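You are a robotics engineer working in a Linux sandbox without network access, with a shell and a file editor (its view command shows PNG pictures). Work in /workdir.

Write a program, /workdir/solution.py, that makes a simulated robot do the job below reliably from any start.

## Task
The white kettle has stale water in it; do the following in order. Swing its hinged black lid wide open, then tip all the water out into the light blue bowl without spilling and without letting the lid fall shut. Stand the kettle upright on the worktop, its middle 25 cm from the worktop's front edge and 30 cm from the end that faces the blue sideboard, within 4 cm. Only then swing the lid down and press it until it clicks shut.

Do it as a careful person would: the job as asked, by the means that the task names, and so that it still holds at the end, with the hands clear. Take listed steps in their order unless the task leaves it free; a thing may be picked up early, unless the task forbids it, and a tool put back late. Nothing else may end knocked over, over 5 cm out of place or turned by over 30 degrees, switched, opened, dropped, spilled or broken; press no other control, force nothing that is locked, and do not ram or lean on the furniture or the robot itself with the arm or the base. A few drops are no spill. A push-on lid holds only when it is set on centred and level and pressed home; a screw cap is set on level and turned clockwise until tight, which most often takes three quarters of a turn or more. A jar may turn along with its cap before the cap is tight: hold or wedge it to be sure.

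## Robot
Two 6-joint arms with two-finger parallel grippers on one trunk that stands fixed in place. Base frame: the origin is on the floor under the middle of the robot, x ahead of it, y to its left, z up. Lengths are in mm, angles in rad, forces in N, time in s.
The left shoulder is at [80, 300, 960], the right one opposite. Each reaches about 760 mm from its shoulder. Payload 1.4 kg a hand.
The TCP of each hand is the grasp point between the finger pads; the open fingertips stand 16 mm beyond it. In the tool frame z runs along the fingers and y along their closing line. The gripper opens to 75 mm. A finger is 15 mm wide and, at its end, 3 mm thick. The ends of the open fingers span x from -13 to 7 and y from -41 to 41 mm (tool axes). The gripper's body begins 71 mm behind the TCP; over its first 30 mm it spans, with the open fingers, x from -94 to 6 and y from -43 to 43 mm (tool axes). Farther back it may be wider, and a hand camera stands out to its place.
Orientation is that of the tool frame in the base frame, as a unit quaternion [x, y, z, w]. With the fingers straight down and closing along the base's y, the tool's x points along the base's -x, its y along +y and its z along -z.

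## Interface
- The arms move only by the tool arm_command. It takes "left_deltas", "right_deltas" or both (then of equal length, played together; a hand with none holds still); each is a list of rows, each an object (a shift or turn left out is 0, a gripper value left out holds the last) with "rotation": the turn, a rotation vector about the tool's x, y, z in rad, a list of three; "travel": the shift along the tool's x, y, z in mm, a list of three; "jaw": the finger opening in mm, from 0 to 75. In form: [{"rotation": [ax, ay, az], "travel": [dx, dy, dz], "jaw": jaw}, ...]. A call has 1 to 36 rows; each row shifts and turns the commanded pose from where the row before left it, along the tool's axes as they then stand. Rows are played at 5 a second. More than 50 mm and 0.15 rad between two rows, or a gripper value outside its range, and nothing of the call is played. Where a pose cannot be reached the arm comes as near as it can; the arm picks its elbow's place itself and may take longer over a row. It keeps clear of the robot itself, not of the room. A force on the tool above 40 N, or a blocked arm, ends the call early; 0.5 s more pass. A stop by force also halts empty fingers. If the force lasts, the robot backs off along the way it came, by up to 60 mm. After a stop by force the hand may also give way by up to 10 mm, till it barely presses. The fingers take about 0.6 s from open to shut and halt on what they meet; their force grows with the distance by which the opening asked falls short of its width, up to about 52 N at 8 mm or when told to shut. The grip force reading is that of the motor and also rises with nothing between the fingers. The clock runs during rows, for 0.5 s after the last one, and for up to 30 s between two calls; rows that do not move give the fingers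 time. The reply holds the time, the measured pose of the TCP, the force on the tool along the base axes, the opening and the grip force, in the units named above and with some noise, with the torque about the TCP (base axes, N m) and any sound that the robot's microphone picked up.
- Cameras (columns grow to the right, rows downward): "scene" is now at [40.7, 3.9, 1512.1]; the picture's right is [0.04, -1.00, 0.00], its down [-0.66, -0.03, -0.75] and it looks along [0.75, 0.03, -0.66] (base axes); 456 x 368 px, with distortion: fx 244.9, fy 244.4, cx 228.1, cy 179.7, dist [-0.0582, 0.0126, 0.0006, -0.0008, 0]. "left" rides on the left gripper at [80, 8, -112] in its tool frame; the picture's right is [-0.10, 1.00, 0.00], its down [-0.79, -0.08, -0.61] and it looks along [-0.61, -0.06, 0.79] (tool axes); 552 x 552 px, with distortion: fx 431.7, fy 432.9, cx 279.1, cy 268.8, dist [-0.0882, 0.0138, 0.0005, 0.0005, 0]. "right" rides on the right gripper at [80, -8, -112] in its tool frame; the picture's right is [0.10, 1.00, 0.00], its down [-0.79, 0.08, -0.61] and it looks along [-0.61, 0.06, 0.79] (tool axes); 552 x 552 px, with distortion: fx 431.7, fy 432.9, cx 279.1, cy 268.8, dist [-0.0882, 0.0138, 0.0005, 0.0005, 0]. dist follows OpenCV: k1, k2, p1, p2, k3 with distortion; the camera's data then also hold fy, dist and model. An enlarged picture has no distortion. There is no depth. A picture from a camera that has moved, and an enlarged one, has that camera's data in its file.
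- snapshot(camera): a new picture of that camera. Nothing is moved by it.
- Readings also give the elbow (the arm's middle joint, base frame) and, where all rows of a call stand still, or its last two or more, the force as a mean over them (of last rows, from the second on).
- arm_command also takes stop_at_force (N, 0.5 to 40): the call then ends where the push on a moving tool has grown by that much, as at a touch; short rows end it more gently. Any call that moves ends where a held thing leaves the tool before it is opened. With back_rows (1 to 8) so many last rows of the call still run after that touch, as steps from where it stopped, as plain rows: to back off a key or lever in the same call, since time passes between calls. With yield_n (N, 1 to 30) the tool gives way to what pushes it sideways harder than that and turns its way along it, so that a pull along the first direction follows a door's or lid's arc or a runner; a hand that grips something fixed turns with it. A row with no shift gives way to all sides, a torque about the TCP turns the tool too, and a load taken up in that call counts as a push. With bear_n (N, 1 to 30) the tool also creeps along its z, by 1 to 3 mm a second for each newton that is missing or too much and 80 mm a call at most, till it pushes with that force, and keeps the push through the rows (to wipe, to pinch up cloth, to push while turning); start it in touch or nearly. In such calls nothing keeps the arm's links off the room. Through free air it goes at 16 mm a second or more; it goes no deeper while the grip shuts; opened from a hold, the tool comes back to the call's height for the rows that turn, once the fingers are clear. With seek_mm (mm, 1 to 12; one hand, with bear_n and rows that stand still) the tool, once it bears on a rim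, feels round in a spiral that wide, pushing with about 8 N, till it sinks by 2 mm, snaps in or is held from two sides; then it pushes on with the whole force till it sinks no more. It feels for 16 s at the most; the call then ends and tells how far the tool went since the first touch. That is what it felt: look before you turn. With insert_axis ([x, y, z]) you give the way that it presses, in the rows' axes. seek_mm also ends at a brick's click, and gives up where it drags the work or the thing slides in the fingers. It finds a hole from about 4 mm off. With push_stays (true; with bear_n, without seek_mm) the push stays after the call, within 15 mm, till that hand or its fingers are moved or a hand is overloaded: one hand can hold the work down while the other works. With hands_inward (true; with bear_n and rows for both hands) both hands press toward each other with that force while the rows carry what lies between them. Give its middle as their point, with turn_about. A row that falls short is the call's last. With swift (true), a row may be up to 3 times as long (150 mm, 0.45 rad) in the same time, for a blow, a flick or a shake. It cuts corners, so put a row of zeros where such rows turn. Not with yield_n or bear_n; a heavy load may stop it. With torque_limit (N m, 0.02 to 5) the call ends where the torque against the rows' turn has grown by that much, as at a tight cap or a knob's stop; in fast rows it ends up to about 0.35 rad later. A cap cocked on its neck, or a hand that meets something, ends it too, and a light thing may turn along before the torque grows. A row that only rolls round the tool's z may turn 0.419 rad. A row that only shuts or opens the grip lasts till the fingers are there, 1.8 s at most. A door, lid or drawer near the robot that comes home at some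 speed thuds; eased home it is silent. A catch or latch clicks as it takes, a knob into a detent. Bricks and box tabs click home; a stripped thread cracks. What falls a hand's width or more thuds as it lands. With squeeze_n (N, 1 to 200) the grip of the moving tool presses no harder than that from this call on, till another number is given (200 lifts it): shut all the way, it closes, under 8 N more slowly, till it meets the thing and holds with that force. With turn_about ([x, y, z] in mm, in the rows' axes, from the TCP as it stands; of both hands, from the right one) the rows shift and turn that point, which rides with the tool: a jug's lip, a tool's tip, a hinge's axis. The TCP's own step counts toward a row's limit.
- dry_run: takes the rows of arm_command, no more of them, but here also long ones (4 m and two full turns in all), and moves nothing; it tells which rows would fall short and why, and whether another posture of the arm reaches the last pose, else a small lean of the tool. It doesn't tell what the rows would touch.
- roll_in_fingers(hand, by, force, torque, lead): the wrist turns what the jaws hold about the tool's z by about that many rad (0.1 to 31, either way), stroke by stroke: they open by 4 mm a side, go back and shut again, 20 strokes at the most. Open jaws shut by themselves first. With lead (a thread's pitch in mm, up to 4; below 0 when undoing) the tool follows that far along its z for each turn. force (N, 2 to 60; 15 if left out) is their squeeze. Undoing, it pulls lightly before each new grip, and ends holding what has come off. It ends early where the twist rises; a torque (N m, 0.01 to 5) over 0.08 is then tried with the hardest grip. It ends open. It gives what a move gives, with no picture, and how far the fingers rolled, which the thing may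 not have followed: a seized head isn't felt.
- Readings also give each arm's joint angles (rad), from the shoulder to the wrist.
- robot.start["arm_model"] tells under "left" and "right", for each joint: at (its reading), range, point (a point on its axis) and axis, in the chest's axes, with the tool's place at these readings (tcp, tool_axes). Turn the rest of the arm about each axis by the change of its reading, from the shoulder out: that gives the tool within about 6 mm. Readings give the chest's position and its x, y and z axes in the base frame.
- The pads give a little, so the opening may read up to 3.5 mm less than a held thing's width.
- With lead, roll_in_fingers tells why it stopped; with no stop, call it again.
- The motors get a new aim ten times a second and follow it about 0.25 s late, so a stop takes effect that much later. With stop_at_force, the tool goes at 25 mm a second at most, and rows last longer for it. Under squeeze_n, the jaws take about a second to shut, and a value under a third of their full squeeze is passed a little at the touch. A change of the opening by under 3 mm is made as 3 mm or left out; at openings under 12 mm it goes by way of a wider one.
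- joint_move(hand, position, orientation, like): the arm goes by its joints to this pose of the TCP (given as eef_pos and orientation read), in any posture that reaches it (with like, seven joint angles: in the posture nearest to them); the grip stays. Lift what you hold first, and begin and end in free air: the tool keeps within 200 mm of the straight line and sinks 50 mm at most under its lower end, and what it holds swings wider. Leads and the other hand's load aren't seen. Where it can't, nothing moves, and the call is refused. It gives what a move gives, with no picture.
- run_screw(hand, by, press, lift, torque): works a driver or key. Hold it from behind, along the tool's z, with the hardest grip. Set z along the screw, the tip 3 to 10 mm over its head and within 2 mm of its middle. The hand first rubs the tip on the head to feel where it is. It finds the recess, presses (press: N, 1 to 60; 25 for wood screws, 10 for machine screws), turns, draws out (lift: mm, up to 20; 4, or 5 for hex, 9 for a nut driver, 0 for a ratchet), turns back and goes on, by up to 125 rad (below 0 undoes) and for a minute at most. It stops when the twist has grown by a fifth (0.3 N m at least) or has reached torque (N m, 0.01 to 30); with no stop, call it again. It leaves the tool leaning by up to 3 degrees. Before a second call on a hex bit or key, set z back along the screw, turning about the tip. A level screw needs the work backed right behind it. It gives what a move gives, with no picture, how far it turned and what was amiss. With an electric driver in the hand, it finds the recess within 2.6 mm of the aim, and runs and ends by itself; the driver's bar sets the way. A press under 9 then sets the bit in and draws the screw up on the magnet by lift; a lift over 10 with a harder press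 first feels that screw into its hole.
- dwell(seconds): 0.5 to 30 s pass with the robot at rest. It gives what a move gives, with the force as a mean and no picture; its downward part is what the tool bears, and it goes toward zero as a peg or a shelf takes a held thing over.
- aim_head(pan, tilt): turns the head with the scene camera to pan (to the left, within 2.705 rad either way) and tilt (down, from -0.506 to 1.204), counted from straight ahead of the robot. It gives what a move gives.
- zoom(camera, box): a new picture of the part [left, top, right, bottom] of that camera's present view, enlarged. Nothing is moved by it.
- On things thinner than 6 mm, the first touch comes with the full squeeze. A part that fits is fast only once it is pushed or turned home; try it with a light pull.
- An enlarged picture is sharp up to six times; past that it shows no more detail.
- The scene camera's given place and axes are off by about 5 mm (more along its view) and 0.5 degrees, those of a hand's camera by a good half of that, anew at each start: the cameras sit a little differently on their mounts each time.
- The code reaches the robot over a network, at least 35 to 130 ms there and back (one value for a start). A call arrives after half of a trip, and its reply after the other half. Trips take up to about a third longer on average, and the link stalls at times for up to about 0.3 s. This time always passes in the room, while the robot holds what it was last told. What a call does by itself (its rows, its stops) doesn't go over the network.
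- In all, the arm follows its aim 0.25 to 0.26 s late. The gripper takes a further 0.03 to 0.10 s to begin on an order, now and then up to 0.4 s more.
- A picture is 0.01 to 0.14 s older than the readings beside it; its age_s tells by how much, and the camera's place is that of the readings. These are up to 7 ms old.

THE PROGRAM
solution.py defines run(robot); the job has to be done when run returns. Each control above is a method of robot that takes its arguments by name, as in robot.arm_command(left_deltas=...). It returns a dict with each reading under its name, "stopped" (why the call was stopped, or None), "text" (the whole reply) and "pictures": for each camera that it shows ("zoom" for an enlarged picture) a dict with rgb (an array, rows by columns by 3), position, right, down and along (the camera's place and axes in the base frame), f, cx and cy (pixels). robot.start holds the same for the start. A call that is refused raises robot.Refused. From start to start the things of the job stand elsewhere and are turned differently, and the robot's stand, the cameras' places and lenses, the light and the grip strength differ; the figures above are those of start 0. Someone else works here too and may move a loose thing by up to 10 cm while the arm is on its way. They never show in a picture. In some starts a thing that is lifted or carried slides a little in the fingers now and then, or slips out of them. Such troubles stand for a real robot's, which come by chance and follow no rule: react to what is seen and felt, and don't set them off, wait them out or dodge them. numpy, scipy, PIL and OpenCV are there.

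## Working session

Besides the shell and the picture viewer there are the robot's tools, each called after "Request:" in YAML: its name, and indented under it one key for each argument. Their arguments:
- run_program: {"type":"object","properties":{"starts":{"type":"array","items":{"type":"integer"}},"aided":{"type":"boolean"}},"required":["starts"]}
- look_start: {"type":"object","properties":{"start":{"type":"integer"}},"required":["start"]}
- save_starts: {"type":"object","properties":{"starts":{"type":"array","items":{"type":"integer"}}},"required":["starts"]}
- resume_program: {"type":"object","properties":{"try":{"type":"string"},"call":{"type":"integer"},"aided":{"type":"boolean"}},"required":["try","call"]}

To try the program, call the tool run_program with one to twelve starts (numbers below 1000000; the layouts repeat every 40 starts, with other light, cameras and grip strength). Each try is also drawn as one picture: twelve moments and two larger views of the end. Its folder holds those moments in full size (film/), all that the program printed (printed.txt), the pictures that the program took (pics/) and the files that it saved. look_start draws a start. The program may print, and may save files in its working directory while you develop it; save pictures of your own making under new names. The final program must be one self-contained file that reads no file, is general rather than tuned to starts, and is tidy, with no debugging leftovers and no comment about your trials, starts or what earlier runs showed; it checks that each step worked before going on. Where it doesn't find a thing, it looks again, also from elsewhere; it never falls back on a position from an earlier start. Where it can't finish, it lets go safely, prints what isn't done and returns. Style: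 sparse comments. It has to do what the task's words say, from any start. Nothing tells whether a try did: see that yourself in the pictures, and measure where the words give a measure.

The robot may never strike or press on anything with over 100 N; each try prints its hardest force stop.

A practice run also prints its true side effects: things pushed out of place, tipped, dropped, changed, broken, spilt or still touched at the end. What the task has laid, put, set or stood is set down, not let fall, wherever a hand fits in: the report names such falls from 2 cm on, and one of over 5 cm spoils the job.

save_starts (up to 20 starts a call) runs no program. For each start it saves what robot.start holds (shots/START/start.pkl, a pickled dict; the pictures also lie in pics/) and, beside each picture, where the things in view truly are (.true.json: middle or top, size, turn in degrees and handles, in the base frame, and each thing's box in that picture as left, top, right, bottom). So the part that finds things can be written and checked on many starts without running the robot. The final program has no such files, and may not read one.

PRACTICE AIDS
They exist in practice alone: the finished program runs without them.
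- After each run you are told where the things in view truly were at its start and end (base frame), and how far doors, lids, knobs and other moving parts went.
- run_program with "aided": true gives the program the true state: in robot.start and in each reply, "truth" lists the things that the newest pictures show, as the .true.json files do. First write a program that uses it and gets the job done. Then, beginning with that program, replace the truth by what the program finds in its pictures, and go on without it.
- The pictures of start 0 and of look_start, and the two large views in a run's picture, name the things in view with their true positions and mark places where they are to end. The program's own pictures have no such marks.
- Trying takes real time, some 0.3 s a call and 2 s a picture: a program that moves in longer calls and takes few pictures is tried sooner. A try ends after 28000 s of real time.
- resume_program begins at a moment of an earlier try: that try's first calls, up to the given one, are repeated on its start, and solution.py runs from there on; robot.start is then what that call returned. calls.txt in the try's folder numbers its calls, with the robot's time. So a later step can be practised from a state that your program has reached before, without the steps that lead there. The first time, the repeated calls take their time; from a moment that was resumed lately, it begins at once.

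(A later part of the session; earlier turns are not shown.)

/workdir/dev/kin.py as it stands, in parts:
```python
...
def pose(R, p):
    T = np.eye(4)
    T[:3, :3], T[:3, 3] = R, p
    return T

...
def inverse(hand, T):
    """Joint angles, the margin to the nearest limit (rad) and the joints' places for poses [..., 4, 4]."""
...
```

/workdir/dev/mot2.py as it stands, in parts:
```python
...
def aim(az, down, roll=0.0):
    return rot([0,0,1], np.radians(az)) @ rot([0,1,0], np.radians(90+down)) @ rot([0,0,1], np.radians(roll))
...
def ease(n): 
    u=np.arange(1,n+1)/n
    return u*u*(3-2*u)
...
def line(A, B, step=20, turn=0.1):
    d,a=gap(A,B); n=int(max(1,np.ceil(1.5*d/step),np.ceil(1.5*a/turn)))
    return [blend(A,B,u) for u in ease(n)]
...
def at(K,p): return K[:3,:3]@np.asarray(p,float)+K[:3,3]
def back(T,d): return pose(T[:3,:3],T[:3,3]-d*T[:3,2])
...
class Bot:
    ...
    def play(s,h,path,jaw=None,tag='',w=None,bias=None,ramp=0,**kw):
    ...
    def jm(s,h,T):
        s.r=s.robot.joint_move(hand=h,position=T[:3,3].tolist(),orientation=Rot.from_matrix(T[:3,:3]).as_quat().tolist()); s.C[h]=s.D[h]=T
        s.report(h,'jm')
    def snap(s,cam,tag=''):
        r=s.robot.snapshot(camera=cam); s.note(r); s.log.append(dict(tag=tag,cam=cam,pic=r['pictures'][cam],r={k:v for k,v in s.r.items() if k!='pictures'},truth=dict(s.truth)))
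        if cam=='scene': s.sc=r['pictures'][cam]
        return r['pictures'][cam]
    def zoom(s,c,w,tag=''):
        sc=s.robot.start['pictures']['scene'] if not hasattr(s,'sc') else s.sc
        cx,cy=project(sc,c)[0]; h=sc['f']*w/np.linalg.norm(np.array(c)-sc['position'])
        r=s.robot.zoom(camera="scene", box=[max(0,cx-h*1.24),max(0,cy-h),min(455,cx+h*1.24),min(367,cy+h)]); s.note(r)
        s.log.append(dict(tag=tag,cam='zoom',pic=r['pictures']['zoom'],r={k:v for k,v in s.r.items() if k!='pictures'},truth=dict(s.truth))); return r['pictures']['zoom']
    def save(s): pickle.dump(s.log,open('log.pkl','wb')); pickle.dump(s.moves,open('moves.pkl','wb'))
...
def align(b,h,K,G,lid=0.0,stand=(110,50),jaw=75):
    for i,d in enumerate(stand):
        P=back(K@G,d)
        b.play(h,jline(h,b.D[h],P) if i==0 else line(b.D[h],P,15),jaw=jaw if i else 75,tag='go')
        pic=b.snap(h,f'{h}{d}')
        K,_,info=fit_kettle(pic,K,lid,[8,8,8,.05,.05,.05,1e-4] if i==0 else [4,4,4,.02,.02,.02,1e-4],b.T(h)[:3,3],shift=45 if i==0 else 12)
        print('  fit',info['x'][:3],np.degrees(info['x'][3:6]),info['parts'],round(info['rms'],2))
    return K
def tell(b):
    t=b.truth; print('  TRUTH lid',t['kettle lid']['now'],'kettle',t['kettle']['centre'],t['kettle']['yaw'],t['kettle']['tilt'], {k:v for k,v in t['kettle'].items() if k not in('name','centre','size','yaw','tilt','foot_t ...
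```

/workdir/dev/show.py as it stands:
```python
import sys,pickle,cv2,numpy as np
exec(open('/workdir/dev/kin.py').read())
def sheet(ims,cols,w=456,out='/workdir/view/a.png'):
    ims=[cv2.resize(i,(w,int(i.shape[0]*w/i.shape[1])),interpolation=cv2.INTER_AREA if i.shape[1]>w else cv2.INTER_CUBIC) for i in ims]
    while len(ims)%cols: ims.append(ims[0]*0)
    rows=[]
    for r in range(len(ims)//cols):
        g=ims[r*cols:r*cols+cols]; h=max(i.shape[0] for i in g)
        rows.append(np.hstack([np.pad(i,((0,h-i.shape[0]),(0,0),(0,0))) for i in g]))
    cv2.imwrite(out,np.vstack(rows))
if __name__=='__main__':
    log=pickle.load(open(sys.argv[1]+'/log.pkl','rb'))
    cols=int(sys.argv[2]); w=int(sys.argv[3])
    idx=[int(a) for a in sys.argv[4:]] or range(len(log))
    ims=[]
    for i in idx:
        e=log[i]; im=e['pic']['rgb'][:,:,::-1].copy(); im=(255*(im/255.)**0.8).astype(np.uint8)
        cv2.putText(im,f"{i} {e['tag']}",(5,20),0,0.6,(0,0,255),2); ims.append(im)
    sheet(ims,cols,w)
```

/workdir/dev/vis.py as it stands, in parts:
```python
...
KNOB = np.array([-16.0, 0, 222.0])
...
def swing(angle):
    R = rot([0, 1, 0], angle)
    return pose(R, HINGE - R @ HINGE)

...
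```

View /workdir/view/a.png

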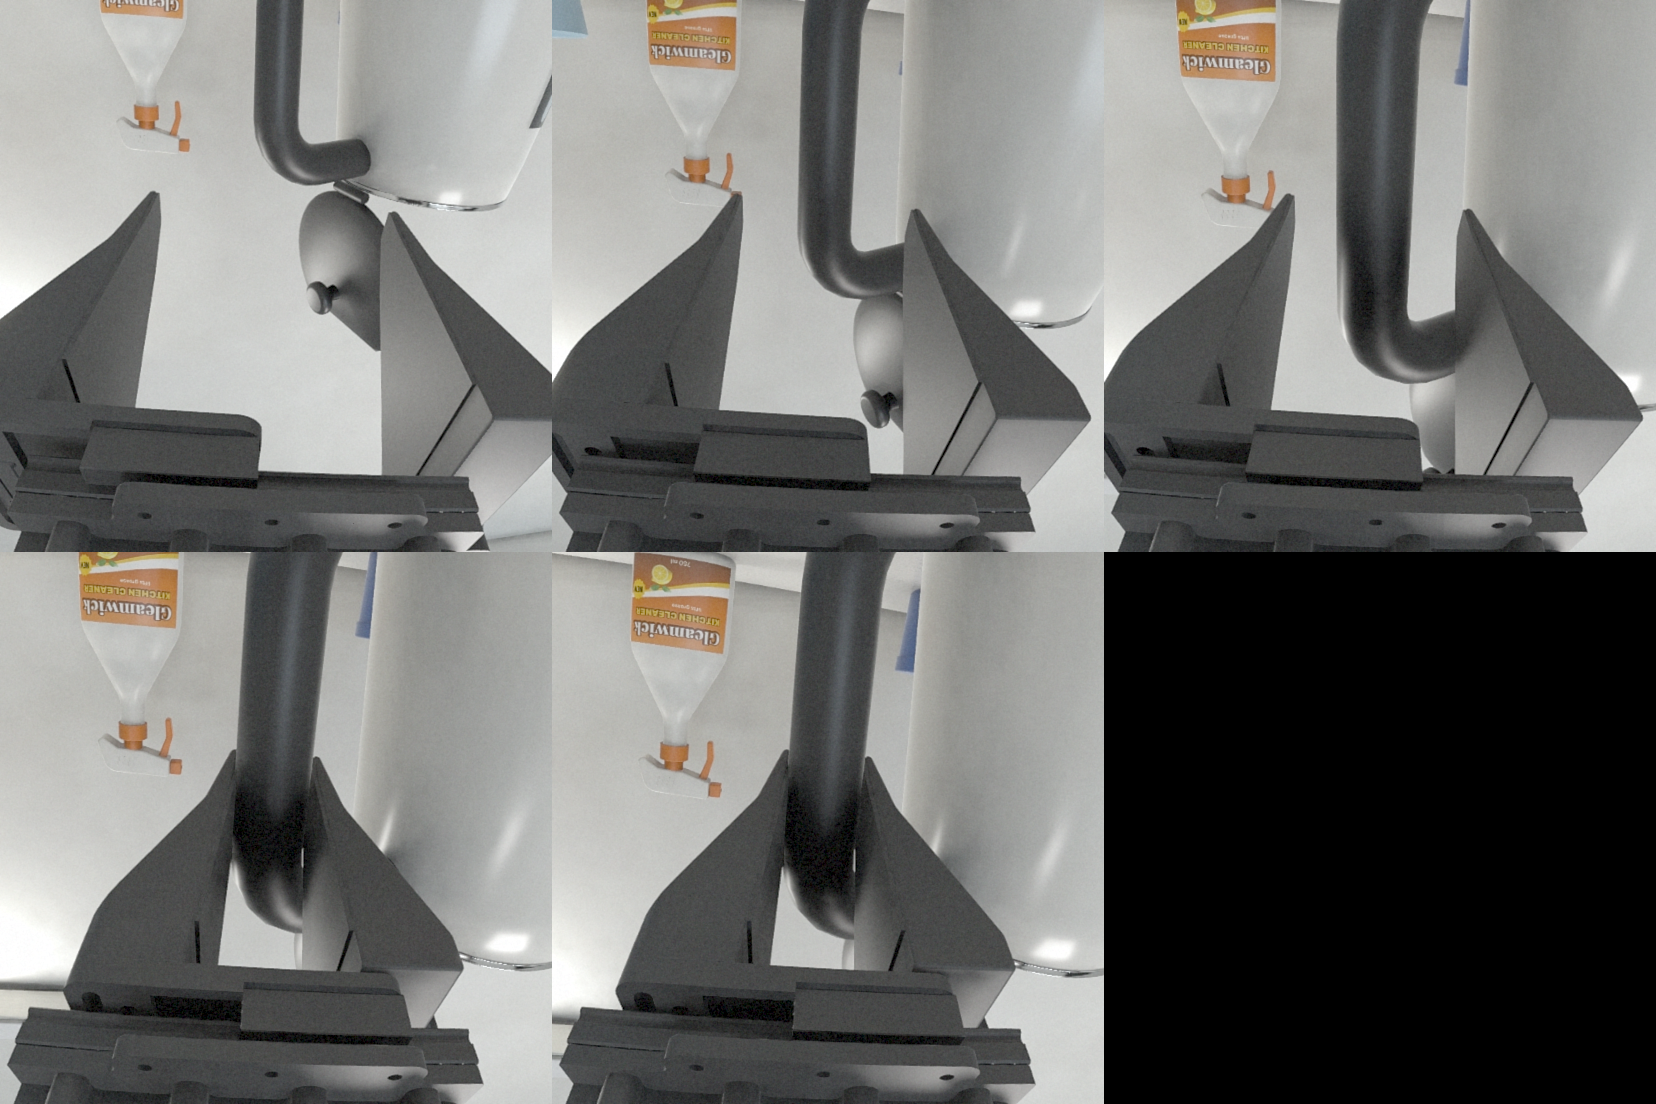

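```bash
cd /workdir; cat > /tmp/feas.py <<'EOF'
exec(open('/workdir/dev/dbg.py').read())
COMP=np.array([0,.12,.21,.8,.8,.8])
def axes_of(hand,q,P):
    s=SIDE[hand]; az=s*q[...,0]; z=np.zeros_like(az)
    flat=np.stack([np.cos(az),np.sin(az),z],-1); side=np.stack([-np.sin(az),np.cos(az),z],-1); upv=np.array([0,0,1.])
    pit=(q[...,1]+q[...,2]+q[...,3])[...,None]
    a5=s*(np.cos(pit)*flat-np.sin(pit)*upv)
    return side,a5
def sagv(hand,T,com):
    q,m,P=inverse(hand,T); side,a5=axes_of(hand,q,P)
    g=np.array([0,0,-1e-3]); tq=lambda p,a:(np.cross(com-p,g)*a).sum(-1)
    tau=np.stack([0*m,tq(P[...,0,:],side),tq(P[...,1,:],side),tq(P[...,2,:],side),tq(P[...,3,:],a5),tq(P[...,3,:],SIDE[hand]*T[...,:3,2])],-1)
    return q,m,tau
def pourK(d_az,gamma,th,short=25,clear=30):
    d=np.array([np.cos(np.radians(d_az)),np.sin(np.radians(d_az)),0])
    R=rot(np.cross([0,0,1],d),np.radians(th))@rot([0,0,1],np.radians(d_az-gamma-180))
    z=np.interp(th,[0,30,45,60,75,90,110],[200,150,110,75,50,38,35]); sh=np.interp(th,[0,45,60],[60,35,25])
    return pose(R,np.r_[0,0,992+z]-d*sh-R@LIP)
ths=[20,45,60,75,90,100,109]
if __name__=='__main__':
  daz=np.arange(20,171,5.)
  for beta,pit,gam in [(0,10,0),(0,0,0),(0,20,0),(10,10,0),(20,10,0),(10,10,10),(20,10,10),(30,10,10),(20,20,10),(20,0,10),(30,10,20),(0,10,10),(10,20,0),(-10,10,0)]:
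    R=aim(90+beta,pit); G=pose(R,np.array([121.5,0,140])+R@[0,0,15])
    Ks=np.array([[pourK(d,gam,t) for t in ths] for d in daz])
    print('beta',beta,'pitch',pit,'gamma',gam)
    for by in (-80,-200,-320):
        row=''
        for bx in (480,540,600,660,720,760,790,830):
            K=Ks.copy(); K[...,0,3]+=bx; K[...,1,3]+=by
            T=K@G; com=(K@[8,0,75,1])[...,:3]
            q,m,tau=sagv('right',T,com); qc=q-tau*COMP
            mm=np.minimum(qc-LIMITS[:,0],LIMITS[:,1]-qc).min(-1); mm=np.minimum(mm,qc[...,2]-0.24-0.35); mm=np.where(m<0,-1,mm).min(1)
            i=np.argmax(mm); row+=f'{mm[i]:6.2f}@{daz[i]:3.0f}'
        print('   ',by,row)
EOF
python3 /tmp/feas.py
```

```text
beta 0 pitch 10 gamma 0
    -80   0.06@135  0.04@120  0.03@110  0.01@ 95 -1.00@ 20 -1.00@ 20 -1.00@ 20 -1.00@ 20
    -200   0.06@125  0.05@115  0.04@105  0.02@ 90 -1.00@ 20 -1.00@ 20 -1.00@ 20 -1.00@ 20
    -320   0.07@115  0.06@105  0.04@ 95  0.03@ 85 -0.19@ 75 -1.00@ 20 -1.00@ 20 -1.00@ 20
beta 0 pitch 0 gamma 0
    -80   0.04@ 60  0.04@ 60  0.04@ 70  0.04@ 90 -1.00@ 20 -1.00@ 20 -1.00@ 20 -1.00@ 20
    -200   0.04@ 45  0.04@ 45  0.04@ 45  0.04@ 70 -0.02@ 90 -1.00@ 20 -1.00@ 20 -1.00@ 20
    -320   0.04@ 45  0.04@ 45  0.04@ 45  0.04@ 60  0.04@ 80 -1.00@ 20 -1.00@ 20 -1.00@ 20
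beta 0 pitch 20 gamma 0
    -80   0.02@125  0.01@115 -0.04@100 -1.00@ 20 -1.00@ 20 -1.00@ 20 -1.00@ 20 -1.00@ 20
    -200   0.05@120  0.03@110 -0.01@ 95 -0.04@ 85 -1.00@ 20 -1.00@ 20 -1.00@ 20 -1.00@ 20
    -320   0.05@105  0.02@ 95 -0.00@ 85 -0.04@ 75 -1.00@ 20 -1.00@ 20 -1.00@ 20 -1.00@ 20
beta 10 pitch 10 gamma 0
    -80   0.29@ 80  0.24@ 75  0.14@ 90 -1.00@ 20 -1.00@ 20 -1.00@ 20 -1.00@ 20 -1.00@ 20
    -200   0.26@ 70  0.27@ 65  0.19@ 70  0.10@ 85 -1.00@ 20 -1.00@ 20 -1.00@ 20 -1.00@ 20
    -320   0.26@ 50  0.28@ 50  0.21@ 55  0.12@ 70 -1.00@ 20 -1.00@ 20 -1.00@ 20 -1.00@ 20
beta 20 pitch 10 gamma 0
    -80   0.43@ 90  0.29@ 95 -0.02@100 -1.00@ 20 -1.00@ 20 -1.00@ 20 -1.00@ 20 -1.00@ 20
    -200   0.39@ 80  0.40@ 75  0.24@ 85 -1.00@ 20 -1.00@ 20 -1.00@ 20 -1.00@ 20 -1.00@ 20
    -320   0.40@ 60  0.43@ 60  0.26@ 70 -1.00@ 20 -1.00@ 20 -1.00@ 20 -1.00@ 20 -1.00@ 20
beta 10 pitch 10 gamma 10
    -80   0.07@140  0.05@125  0.04@115  0.03@105 -0.22@ 95 -1.00@ 20 -1.00@ 20 -1.00@ 20
    -200   0.08@130  0.06@120  0.05@110  0.04@100  0.02@ 90 -1.00@ 20 -1.00@ 20 -1.00@ 20
    -320   0.08@115  0.06@105  0.05@100  0.04@ 90  0.03@ 80 -1.00@ 20 -1.00@ 20 -1.00@ 20
beta 20 pitch 10 gamma 10
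    -80   0.27@ 85  0.27@ 80  0.20@ 80  0.11@ 95 -1.00@ 20 -1.00@ 20 -1.00@ 20 -1.00@ 20
    -200   0.26@ 70  0.25@ 65  0.27@ 65  0.16@ 75 -0.26@ 85 -1.00@ 20 -1.00@ 20 -1.00@ 20
    -320   0.27@ 55  0.27@ 55  0.27@ 50  0.17@ 60 -0.07@ 75 -1.00@ 20 -1.00@ 20 -1.00@ 20
beta 30 pitch 10 gamma 10
    -80   0.41@ 95  0.40@ 90  0.22@100 -1.00@ 20 -1.00@ 20 -1.00@ 20 -1.00@ 20 -1.00@ 20
    -200   0.41@ 80  0.40@ 75  0.33@ 80  0.03@ 90 -1.00@ 20 -1.00@ 20 -1.00@ 20 -1.00@ 20
    -320   0.42@ 65  0.40@ 65  0.37@ 65  0.16@ 75 -1.00@ 20 -1.00@ 20 -1.00@ 20 -1.00@ 20
beta 20 pitch 20 gamma 10
    -80   0.16@ 85  0.17@ 80  0.12@ 85 -0.09@ 95 -1.00@ 20 -1.00@ 20 -1.00@ 20 -1.00@ 20
    -200   0.17@ 75  0.18@ 70  0.17@ 65  0.08@ 80 -1.00@ 20 -1.00@ 20 -1.00@ 20 -1.00@ 20
    -320   0.17@ 60  0.17@ 55  0.17@ 55  0.10@ 65 -1.00@ 20 -1.00@ 20 -1.00@ 20 -1.00@ 20
beta 20 pitch 0 gamma 10
    -80   0.35@ 80  0.35@ 75  0.25@ 80  0.13@ 95 -1.00@ 20 -1.00@ 20 -1.00@ 20 -1.00@ 20
    -200   0.34@ 65  0.33@ 60  0.34@ 60  0.19@ 75  0.06@ 90 -1.00@ 20 -1.00@ 20 -1.00@ 20
    -320   0.35@ 50  0.35@ 50  0.32@ 45  0.21@ 60  0.10@ 80 -1.00@ 20 -1.00@ 20 -1.00@ 20
beta 30 pitch 10 gamma 20
    -80   0.26@ 90  0.26@ 80  0.26@ 75  0.17@ 85 -0.03@ 95 -1.00@ 20 -1.00@ 20 -1.00@ 20
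    -200   0.28@ 75  0.28@ 70  0.26@ 65  0.21@ 70  0.13@ 80 -0.26@ 85 -1.00@ 20 -1.00@ 20
    -320   0.28@ 60  0.25@ 55  0.28@ 55  0.25@ 55  0.13@ 70 -0.10@ 75 -1.00@ 20 -1.00@ 20
beta 0 pitch 10 gamma 10
    -80   0.20@145  0.11@130  0.07@120  0.03@110 -0.04@ 95 -1.00@ 20 -1.00@ 20 -1.00@ 20
    -200   0.24@135  0.16@125  0.11@115  0.06@105 -0.02@ 90 -0.07@ 85 -1.00@ 20 -1.00@ 20
    -320   0.25@120  0.17@115  0.12@105  0.07@ 95 -0.01@ 80 -0.04@ 75 -1.00@ 20 -1.00@ 20
beta 10 pitch 20 gamma 0
    -80   0.15@ 85  0.15@ 80  0.07@ 90 -1.00@ 20 -1.00@ 20 -1.00@ 20 -1.00@ 20 -1.00@ 20
    -200   0.18@ 70  0.17@ 65  0.12@ 70 -0.32@ 85 -1.00@ 20 -1.00@ 20 -1.00@ 20 -1.00@ 20
    -320   0.17@ 55  0.15@ 55  0.14@ 55 -0.03@ 70 -1.00@ 20 -1.00@ 20 -1.00@ 20 -1.00@ 20
beta -10 pitch 10 gamma 0
    -80   0.15@140  0.08@125  0.04@115 -0.02@100 -1.00@ 20 -1.00@ 20 -1.00@ 20 -1.00@ 20
    -200   0.20@135  0.12@120  0.08@110  0.01@ 95 -0.04@ 85 -1.00@ 20 -1.00@ 20 -1.00@ 20
    -320   0.22@120  0.15@110  0.07@100  0.01@ 85 -0.04@ 75 -1.00@ 20 -1.00@ 20 -1.00@ 20
```

```bash
cd /workdir; cat > dev/exp10.py <<'EOF'
def run(robot):
    b=Bot(robot); b.snap('scene'); K=b.K(); h='left'
    b.jm(h,pose(aim(0,20),[370,300,1150]))
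    lid=np.radians(82)
    R=aim(90,3); G=pose(R,KNOB+[0,0,1]-R@[0,0,5])
    K=align(b,h,K,swing(lid)@G,lid,jaw=40)
    b.play(h,line(b.D[h],K@swing(lid)@G,12),tag='in')
    b.snap(h,'at'); tell(b)
    b.play(h,[b.D[h]],jaw=0,tag='shut',squeeze_n=25)
    b.snap(h,'shut'); tell(b)
    for a0,a1 in ((82,60),(60,10),(10,0)):
        b.play(h,[K@swing(np.radians(a0+(a1-a0)*u))@G for u in ease(12)],tag=f'close{a1}')
        b.zoom(at(K,[0,0,160]),200,f'{a1}'); tell(b)
    b.com=np.zeros(3)
    for w in (2,4,6,8,11,14,18):
        b.play(h,[b.D[h]]*6,w=-w,tag=f'press{w}'); b.zoom(at(K,[0,0,180]),120,f'{w}'); tell(b)
        if 'click' in b.r['text'] or b.r['stopped']: break
    print(b.r['text']); print({k:v for k,v in b.r.items() if k not in('text','truth')})
    b.play(h,[b.D[h]]*6,w=0,tag='relax'); tell(b)
    b.play(h,[b.D[h]],jaw=45,tag='release')
    b.play(h,line(b.D[h],back(b.D[h],100)),tag='out')
    b.snap(h,'out'); b.zoom(at(K,[0,0,180]),120); tell(b)
    b.save()
EOF
cat dev/kin.py dev/vis.py dev/mot2.py dev/exp10.py > solution.py
```

```text
(no output)
```

Request:
resume_program:
  try: "runs/007_start21"
  call: 29
  aided: true

```text
start 21: the program ran to its end; ended at 75 s after 33 calls; force stops 0; side effects: none; picture: runs/015_start21/film.png
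truly, at the start (base frame, mm): kettle lid middle [564.0, 103.0, 1109.0], turned to -0.0 degrees (shut 0.0, open 82.0); kettle middle [554.0, 76.0, 1008.0], turned -110.0 degrees; bowl middle [534.0, -206.0, 951.0], turned 83.0 degrees; kettle switch middle [455.0, 87.0, 932.0], turned to -0.0 degrees (shut 0.0, open 14.0)
truly, at the end (base frame, mm): kettle lid middle [563.0, 99.0, 1109.0], turned to -0.0 degrees (shut 0.0, open 82.0); kettle middle [551.0, 74.0, 1008.0], turned -113.0 degrees; bowl middle [534.0, -206.0, 951.0], turned 83.0 degrees; kettle switch middle [453.0, 90.0, 932.0], turned to 0.0 degrees (shut 0.0, open 14.0); lid middle [878.0, 210.0, 998.0], turned -90.0 degrees
truly, parts that move: kettle lid turns from 0 (shut) to 82 (open) degrees: -0 at the start, -0 to 81.9 on the way, -0 at the end; kettle switch turns from 0 (shut) to 14 (open) degrees: -0 at the start, -0 to -0 on the way, 0 at the end; spray bottle trigger turns from 0 (shut) to 20 (open) degrees: -0 at the start, -0 to -0 on the way, -0 at the end
 -0.11]
left_gripper_width: 23.0
left_grip_force: 22.7
left_joint angles: [0.333, 0.122, 0.0, 1.866, -0.382, 1.522, -0.049]
left_elbow: [108.8, 283.1, 1221.9]
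right_eef_pos: [305.0, -298.0, 884.2]
right_orientation: [-0.004, 1.0, 0.003, -0.001]
right_force: [0.6, 0.5, -0.7]
right_moment: [0.02, 0.01, 0.01]
right_gripper_width: 75.0
right_grip_force: 0.1
right_joint angles: [0.005, 0.14, 0.0, 2.066, 0.937, 1.566, -0.003]
right_elbow: [117.0, -300.1, 1221.0]
left joints allow a turn about the tool's z of: [1.92, -2.094]
chest position: [0.0, 0.0, 960.0]
chest axes: [[1.0, 0.0, 0.0], [0.0, 1.0, 0.0], [0.0, 0.0, 1.0]]
head pan, tilt: [-0.07, 0.719]
stops so far: 1
stopped in row 6 (left hand): the arm was blocked; the commanded pose is now the measured one
{'stopped': 'stopped in row 6 (left hand): the arm was blocked; the commanded pose is now the measured one', 'clock': 69.4, 'left_eef_pos': [567.5, 117.6, 1125.3], 'left_orientation': [0.154, 0.703, -0.116, 0.685], 'left_force': [-0.1, 0.5, -0.3], 'left_moment': [-0.05, -0.12, -0.11], 'left_gripper_width': 23.0, 'left_grip_force': 22.7, 'left_joint angles': [0.333, 0.122, 0.0, 1.866, -0.382, 1.522, -0.049], 'left_elbow': [108.8, 283.1, 1221.9], 'right_eef_pos': [305.0, -298.0, 884.2], 'right_orientation': [-0.004, 1.0, 0.003, -0.001], 'right_force': [0.6, 0.5, -0.7], 'right_moment': [0.02, 0.01, 0.01], 'right_gripper_width': 75.0, 'right_grip_force': 0.1, 'right_joint angles': [0.005, 0.14, 0.0, 2.066, 0.937, 1.566, -0.003], 'right_elbow': [117.0, -300.1, 1221.0], "left joints allow a turn about the tool's z of": [1.92, -2.094], 'chest position': [0.0, 0.0, 960.0], 'chest axes': [[1.0, 0.0, 0.0], [0.0, 1.0, 0.0], [0.0, 0.0, 1.0]], 'head pan, tilt': [-0.07, 0.719], 'stops so far': 1, 'stopped in row 6 (left hand)': 'the arm was blocked; the commanded pose is now the measured one', 'pictures': {}}
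relax t=71.8 l p=[ 566.  120. 1124.] err=[-1.  -2.9 -9. ] rerr=[-0.2  1.3 -0.2] dq=[0.006 0.006 0.012 0.004 0.001 0.01 ] F=[-2.9, 0.8, -0.3] w=23.0  stops so far: 1
  TRUTH lid 0.0 kettle [551.0, 74.0, 1008.0] -113.0 0 {} []
release t=72.8 l p=[ 566.  120. 1124.] err=[-1.  -2.7 -8.9] rerr=[-0.   1.2 -0.2] dq=[0.006 0.005 0.012 0.002 0.001 0.008] F=[-0.2, -1.8, -0.4] w=45.1  stops so far: 1
out t=75.0 l p=[ 476.  157. 1138.] err=[ 1.7 -2.3 -1.2] rerr=[-0.2  0.8  0.3] dq=[ 0.008  0.012 -0.013  0.014  0.013  0.009] F=[-0.5, -1.6, -0.8] w=45.1  stops so far: 1
  TRUTH lid -0.0 kettle [551.0, 74.0, 1008.0] -113.0 0 {} []
```

```bash
cd /workdir; grep -v '^left_\|^right_\|^{' runs/015_start21/printed.txt | cut -c1-300 | head -40; python3 dev/show.py runs/015_start21 4 456 1 2 3 4 5 6 7 8 11 13 14 15
```

```text
jm t=34.9 l p=[ 368.  301. 1146.] err=[-1.6  0.7 -3.8] rerr=[0.2 0.5 0.1] dq=[-0.003 -0.005  0.009  0.005 -0.002 -0.003] F=[-1.7, 2.4, -2.3] w=39.8 
go t=41.7 l p=[ 428.   73. 1190.] err=[1.  1.5 3.4] rerr=[-0.5 -0.3  0.1] dq=[-0.005 -0.002 -0.004 -0.    -0.006  0.002] F=[-0.4, 1.3, 1.9] w=75.0 
  fit [ 2.796  1.488 -4.577] [ 2.603 -0.26   1.719] {'handle': (38, 45), 'lid': (55, 77), 'knob': (10, 13), 'seam': (0, 0), 'ring': (0, 0)} 0.97
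go t=44.2 l p=[ 485.   55. 1179.] err=[-1.8  1.  -2. ] rerr=[ 0.2  0.3 -0.1] dq=[ 0.002 -0.008  0.01   0.005  0.001 -0.   ] F=[-3.1, 1.7, 0.7] w=39.8 
  fit [1.013 0.588 1.64 ] [ 0.069  0.021 -0.141] {'handle': (33, 44), 'lid': (48, 78), 'knob': (10, 10), 'seam': (0, 0), 'ring': (0, 0)} 0.93
in t=46.5 l p=[ 532.   40. 1182.] err=[-2.9  1.2  0.9] rerr=[-0.3 -0.4  0.2] dq=[ 0.004 -0.011  0.015 -0.012  0.005  0.002] F=[-3.8, 2.1, -1.4] w=39.8 
  TRUTH lid 81.9 kettle [552.0, 72.0, 1008.0] -113.0 0 {} []
shut t=48.2 l p=[ 533.   39. 1182.] err=[-2.1  0.5  0.4] rerr=[-0.   0.1  0.2] dq=[ 0.004 -0.007  0.006  0.002  0.007  0.004] F=[-2.9, 0.5, 0.0] w=23.0 
  TRUTH lid 81.9 kettle [552.0, 72.0, 1008.0] -113.0 0 {} []
close60 t=51.3 l p=[ 546.   65. 1180.] err=[ 0.4 -1.1 -2.7] rerr=[-0.  -0.2  0.7] dq=[ 0.007  0.009  0.004 -0.012  0.019  0.001] F=[-3.4, 0.5, 0.2] w=23.0 
  TRUTH lid 60.1 kettle [554.0, 71.0, 1008.0] -112.0 0 {} []
close10 t=54.4 l p=[ 568.  113. 1138.] err=[ 2.2 -4.5 -7.6] rerr=[ 0.6  0.8 -0.2] dq=[ 0.008  0.018 -0.008  0.006  0.003 -0.003] F=[5.0, -3.3, 2.5] w=23.0 
  TRUTH lid 10.5 kettle [555.0, 71.0, 1008.0] -114.0 0 {} []
close0 t=57.5 l p=[ 568.  118. 1125.] err=[ 0.6 -4.6 -7.8] rerr=[ 0.5  1.  -0.5] dq=[ 0.007  0.013 -0.002  0.008 -0.001 -0.003] F=[3.8, -3.1, 1.1] w=23.0  heard: click
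  TRUTH lid 0.4 kettle [553.0, 72.0, 1008.0] -114.0 0 {} []
press2 t=59.4 l p=[ 568.  118. 1124.] err=[ 0.8 -4.4 -9.2] rerr=[ 0.1  1.  -0.4] dq=[ 0.006  0.008 -0.009 -0.026 -0.002  0.003] F=[2.4, -1.8, 1.4] w=23.0 
  TRUTH lid -0.0 kettle [553.0, 72.0, 1008.0] -114.0 0 {} []
press4 t=61.3 l p=[ 568.  118. 1123.] err=[  0.7  -4.4 -10. ] rerr=[-0.   0.8 -0.5] dq=[ 0.007  0.002 -0.017 -0.061 -0.002  0.003] F=[4.2, -2.4, 2.4] w=23.0 
  TRUTH lid -0.0 kettle [553.0, 72.0, 1008.0] -114.0 0 {} []
press6 t=63.2 l p=[ 568.  118. 1122.] err=[  0.6  -4.4 -10.5] rerr=[ 0.   0.6 -0.6] dq=[ 0.007 -0.007 -0.028 -0.087 -0.002  0.002] F=[4.6, -3.3, 4.7] w=23.0 
  TRUTH lid -0.0 kettle [553.0, 72.0, 1008.0] -114.0 0 {} []
press8 t=65.1 l p=[ 567.  118. 1122.] err=[  0.1  -4.4 -11.3] rerr=[-0.1  0.4 -0.5] dq=[ 0.007 -0.013 -0.034 -0.124 -0.002  0.003] F=[3.8, -1.5, 4.8] w=23.0 
  TRUTH lid -0.0 kettle [553.0, 72.0, 1008.0] -114.0 0 {} []
press11 t=67.0 l p=[ 568.  118. 1121.] err=[  0.3  -4.5 -12.2] rerr=[-0.3 -0.1 -0.4] dq=[ 0.007 -0.023 -0.045 -0.177 -0.002  0.003] F=[4.5, -2.1, 7.2] w=23.0 
  TRUTH lid -0.0 kettle [553.0, 72.0, 1008.0] -114.0 0 {} []
press14 t=69.4 l p=[ 568.  118. 1125.] err=[ 0.2 -5.2 -7.7] rerr=[-0.5 -1.7 -0.7] dq=[-0.001 -0.001  0.002 -0.     0.001  0.001] F=[-0.1, 0.5, -0.3] w=23.0 stopped in row 6 (left hand): the arm was blocked; the commanded pose is now the measured one stops so far: 1 stopped in row 6 (left hand): the 
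  TRUTH lid 1.5 kettle [552.0, 73.0, 1008.0] -114.0 0 {} []
clock: 69.4
left joints allow a turn about the tool's z of: [1.92, -2.094]
chest position: [0.0, 0.0, 960.0]
chest axes: [[1.0, 0.0, 0.0], [0.0, 1.0, 0.0], [0.0, 0.0, 1.0]]
head pan, tilt: [-0.07, 0.719]
stops so far: 1
stopped in row 6 (left hand): the arm was blocked; the commanded pose is now the measured one
relax t=71.8 l p=[ 566.  120. 1124.] err=[-1.  -2.9 -9. ] rerr=[-0.2  1.3 -0.2] dq=[0.006 0.006 0.012 0.004 0.001 0.01 ] F=[-2.9, 0.8, -0.3] w=23.0  stops so far: 1
  TRUTH lid 0.0 kettle [551.0, 74.0, 1008.0] -113.0 0 {} []
release t=72.8 l p=[ 566.  120. 1124.] err=[-1.  -2.7 -8.9] rerr=[-0.   1.2 -0.2] dq=[0.006 0.005 0.012 0.002 0.001 0.008] F=[-0.2, -1.8, -0.4] w=45.1  stops so far: 1
out t=75.0 l p=[ 476.  157. 1138.] err=[ 1.7 -2.3 -1.2] rerr=[-0.2  0.8  0.3] dq=[ 0.008  0.012 -0.013  0.014  0.013  0.009] F=[-0.5, -1.6, -0.8] w=45.1  stops so far: 1
  TRUTH lid -0.0 kettle [551.0, 74.0, 1008.0] -113.0 0 {} []
```

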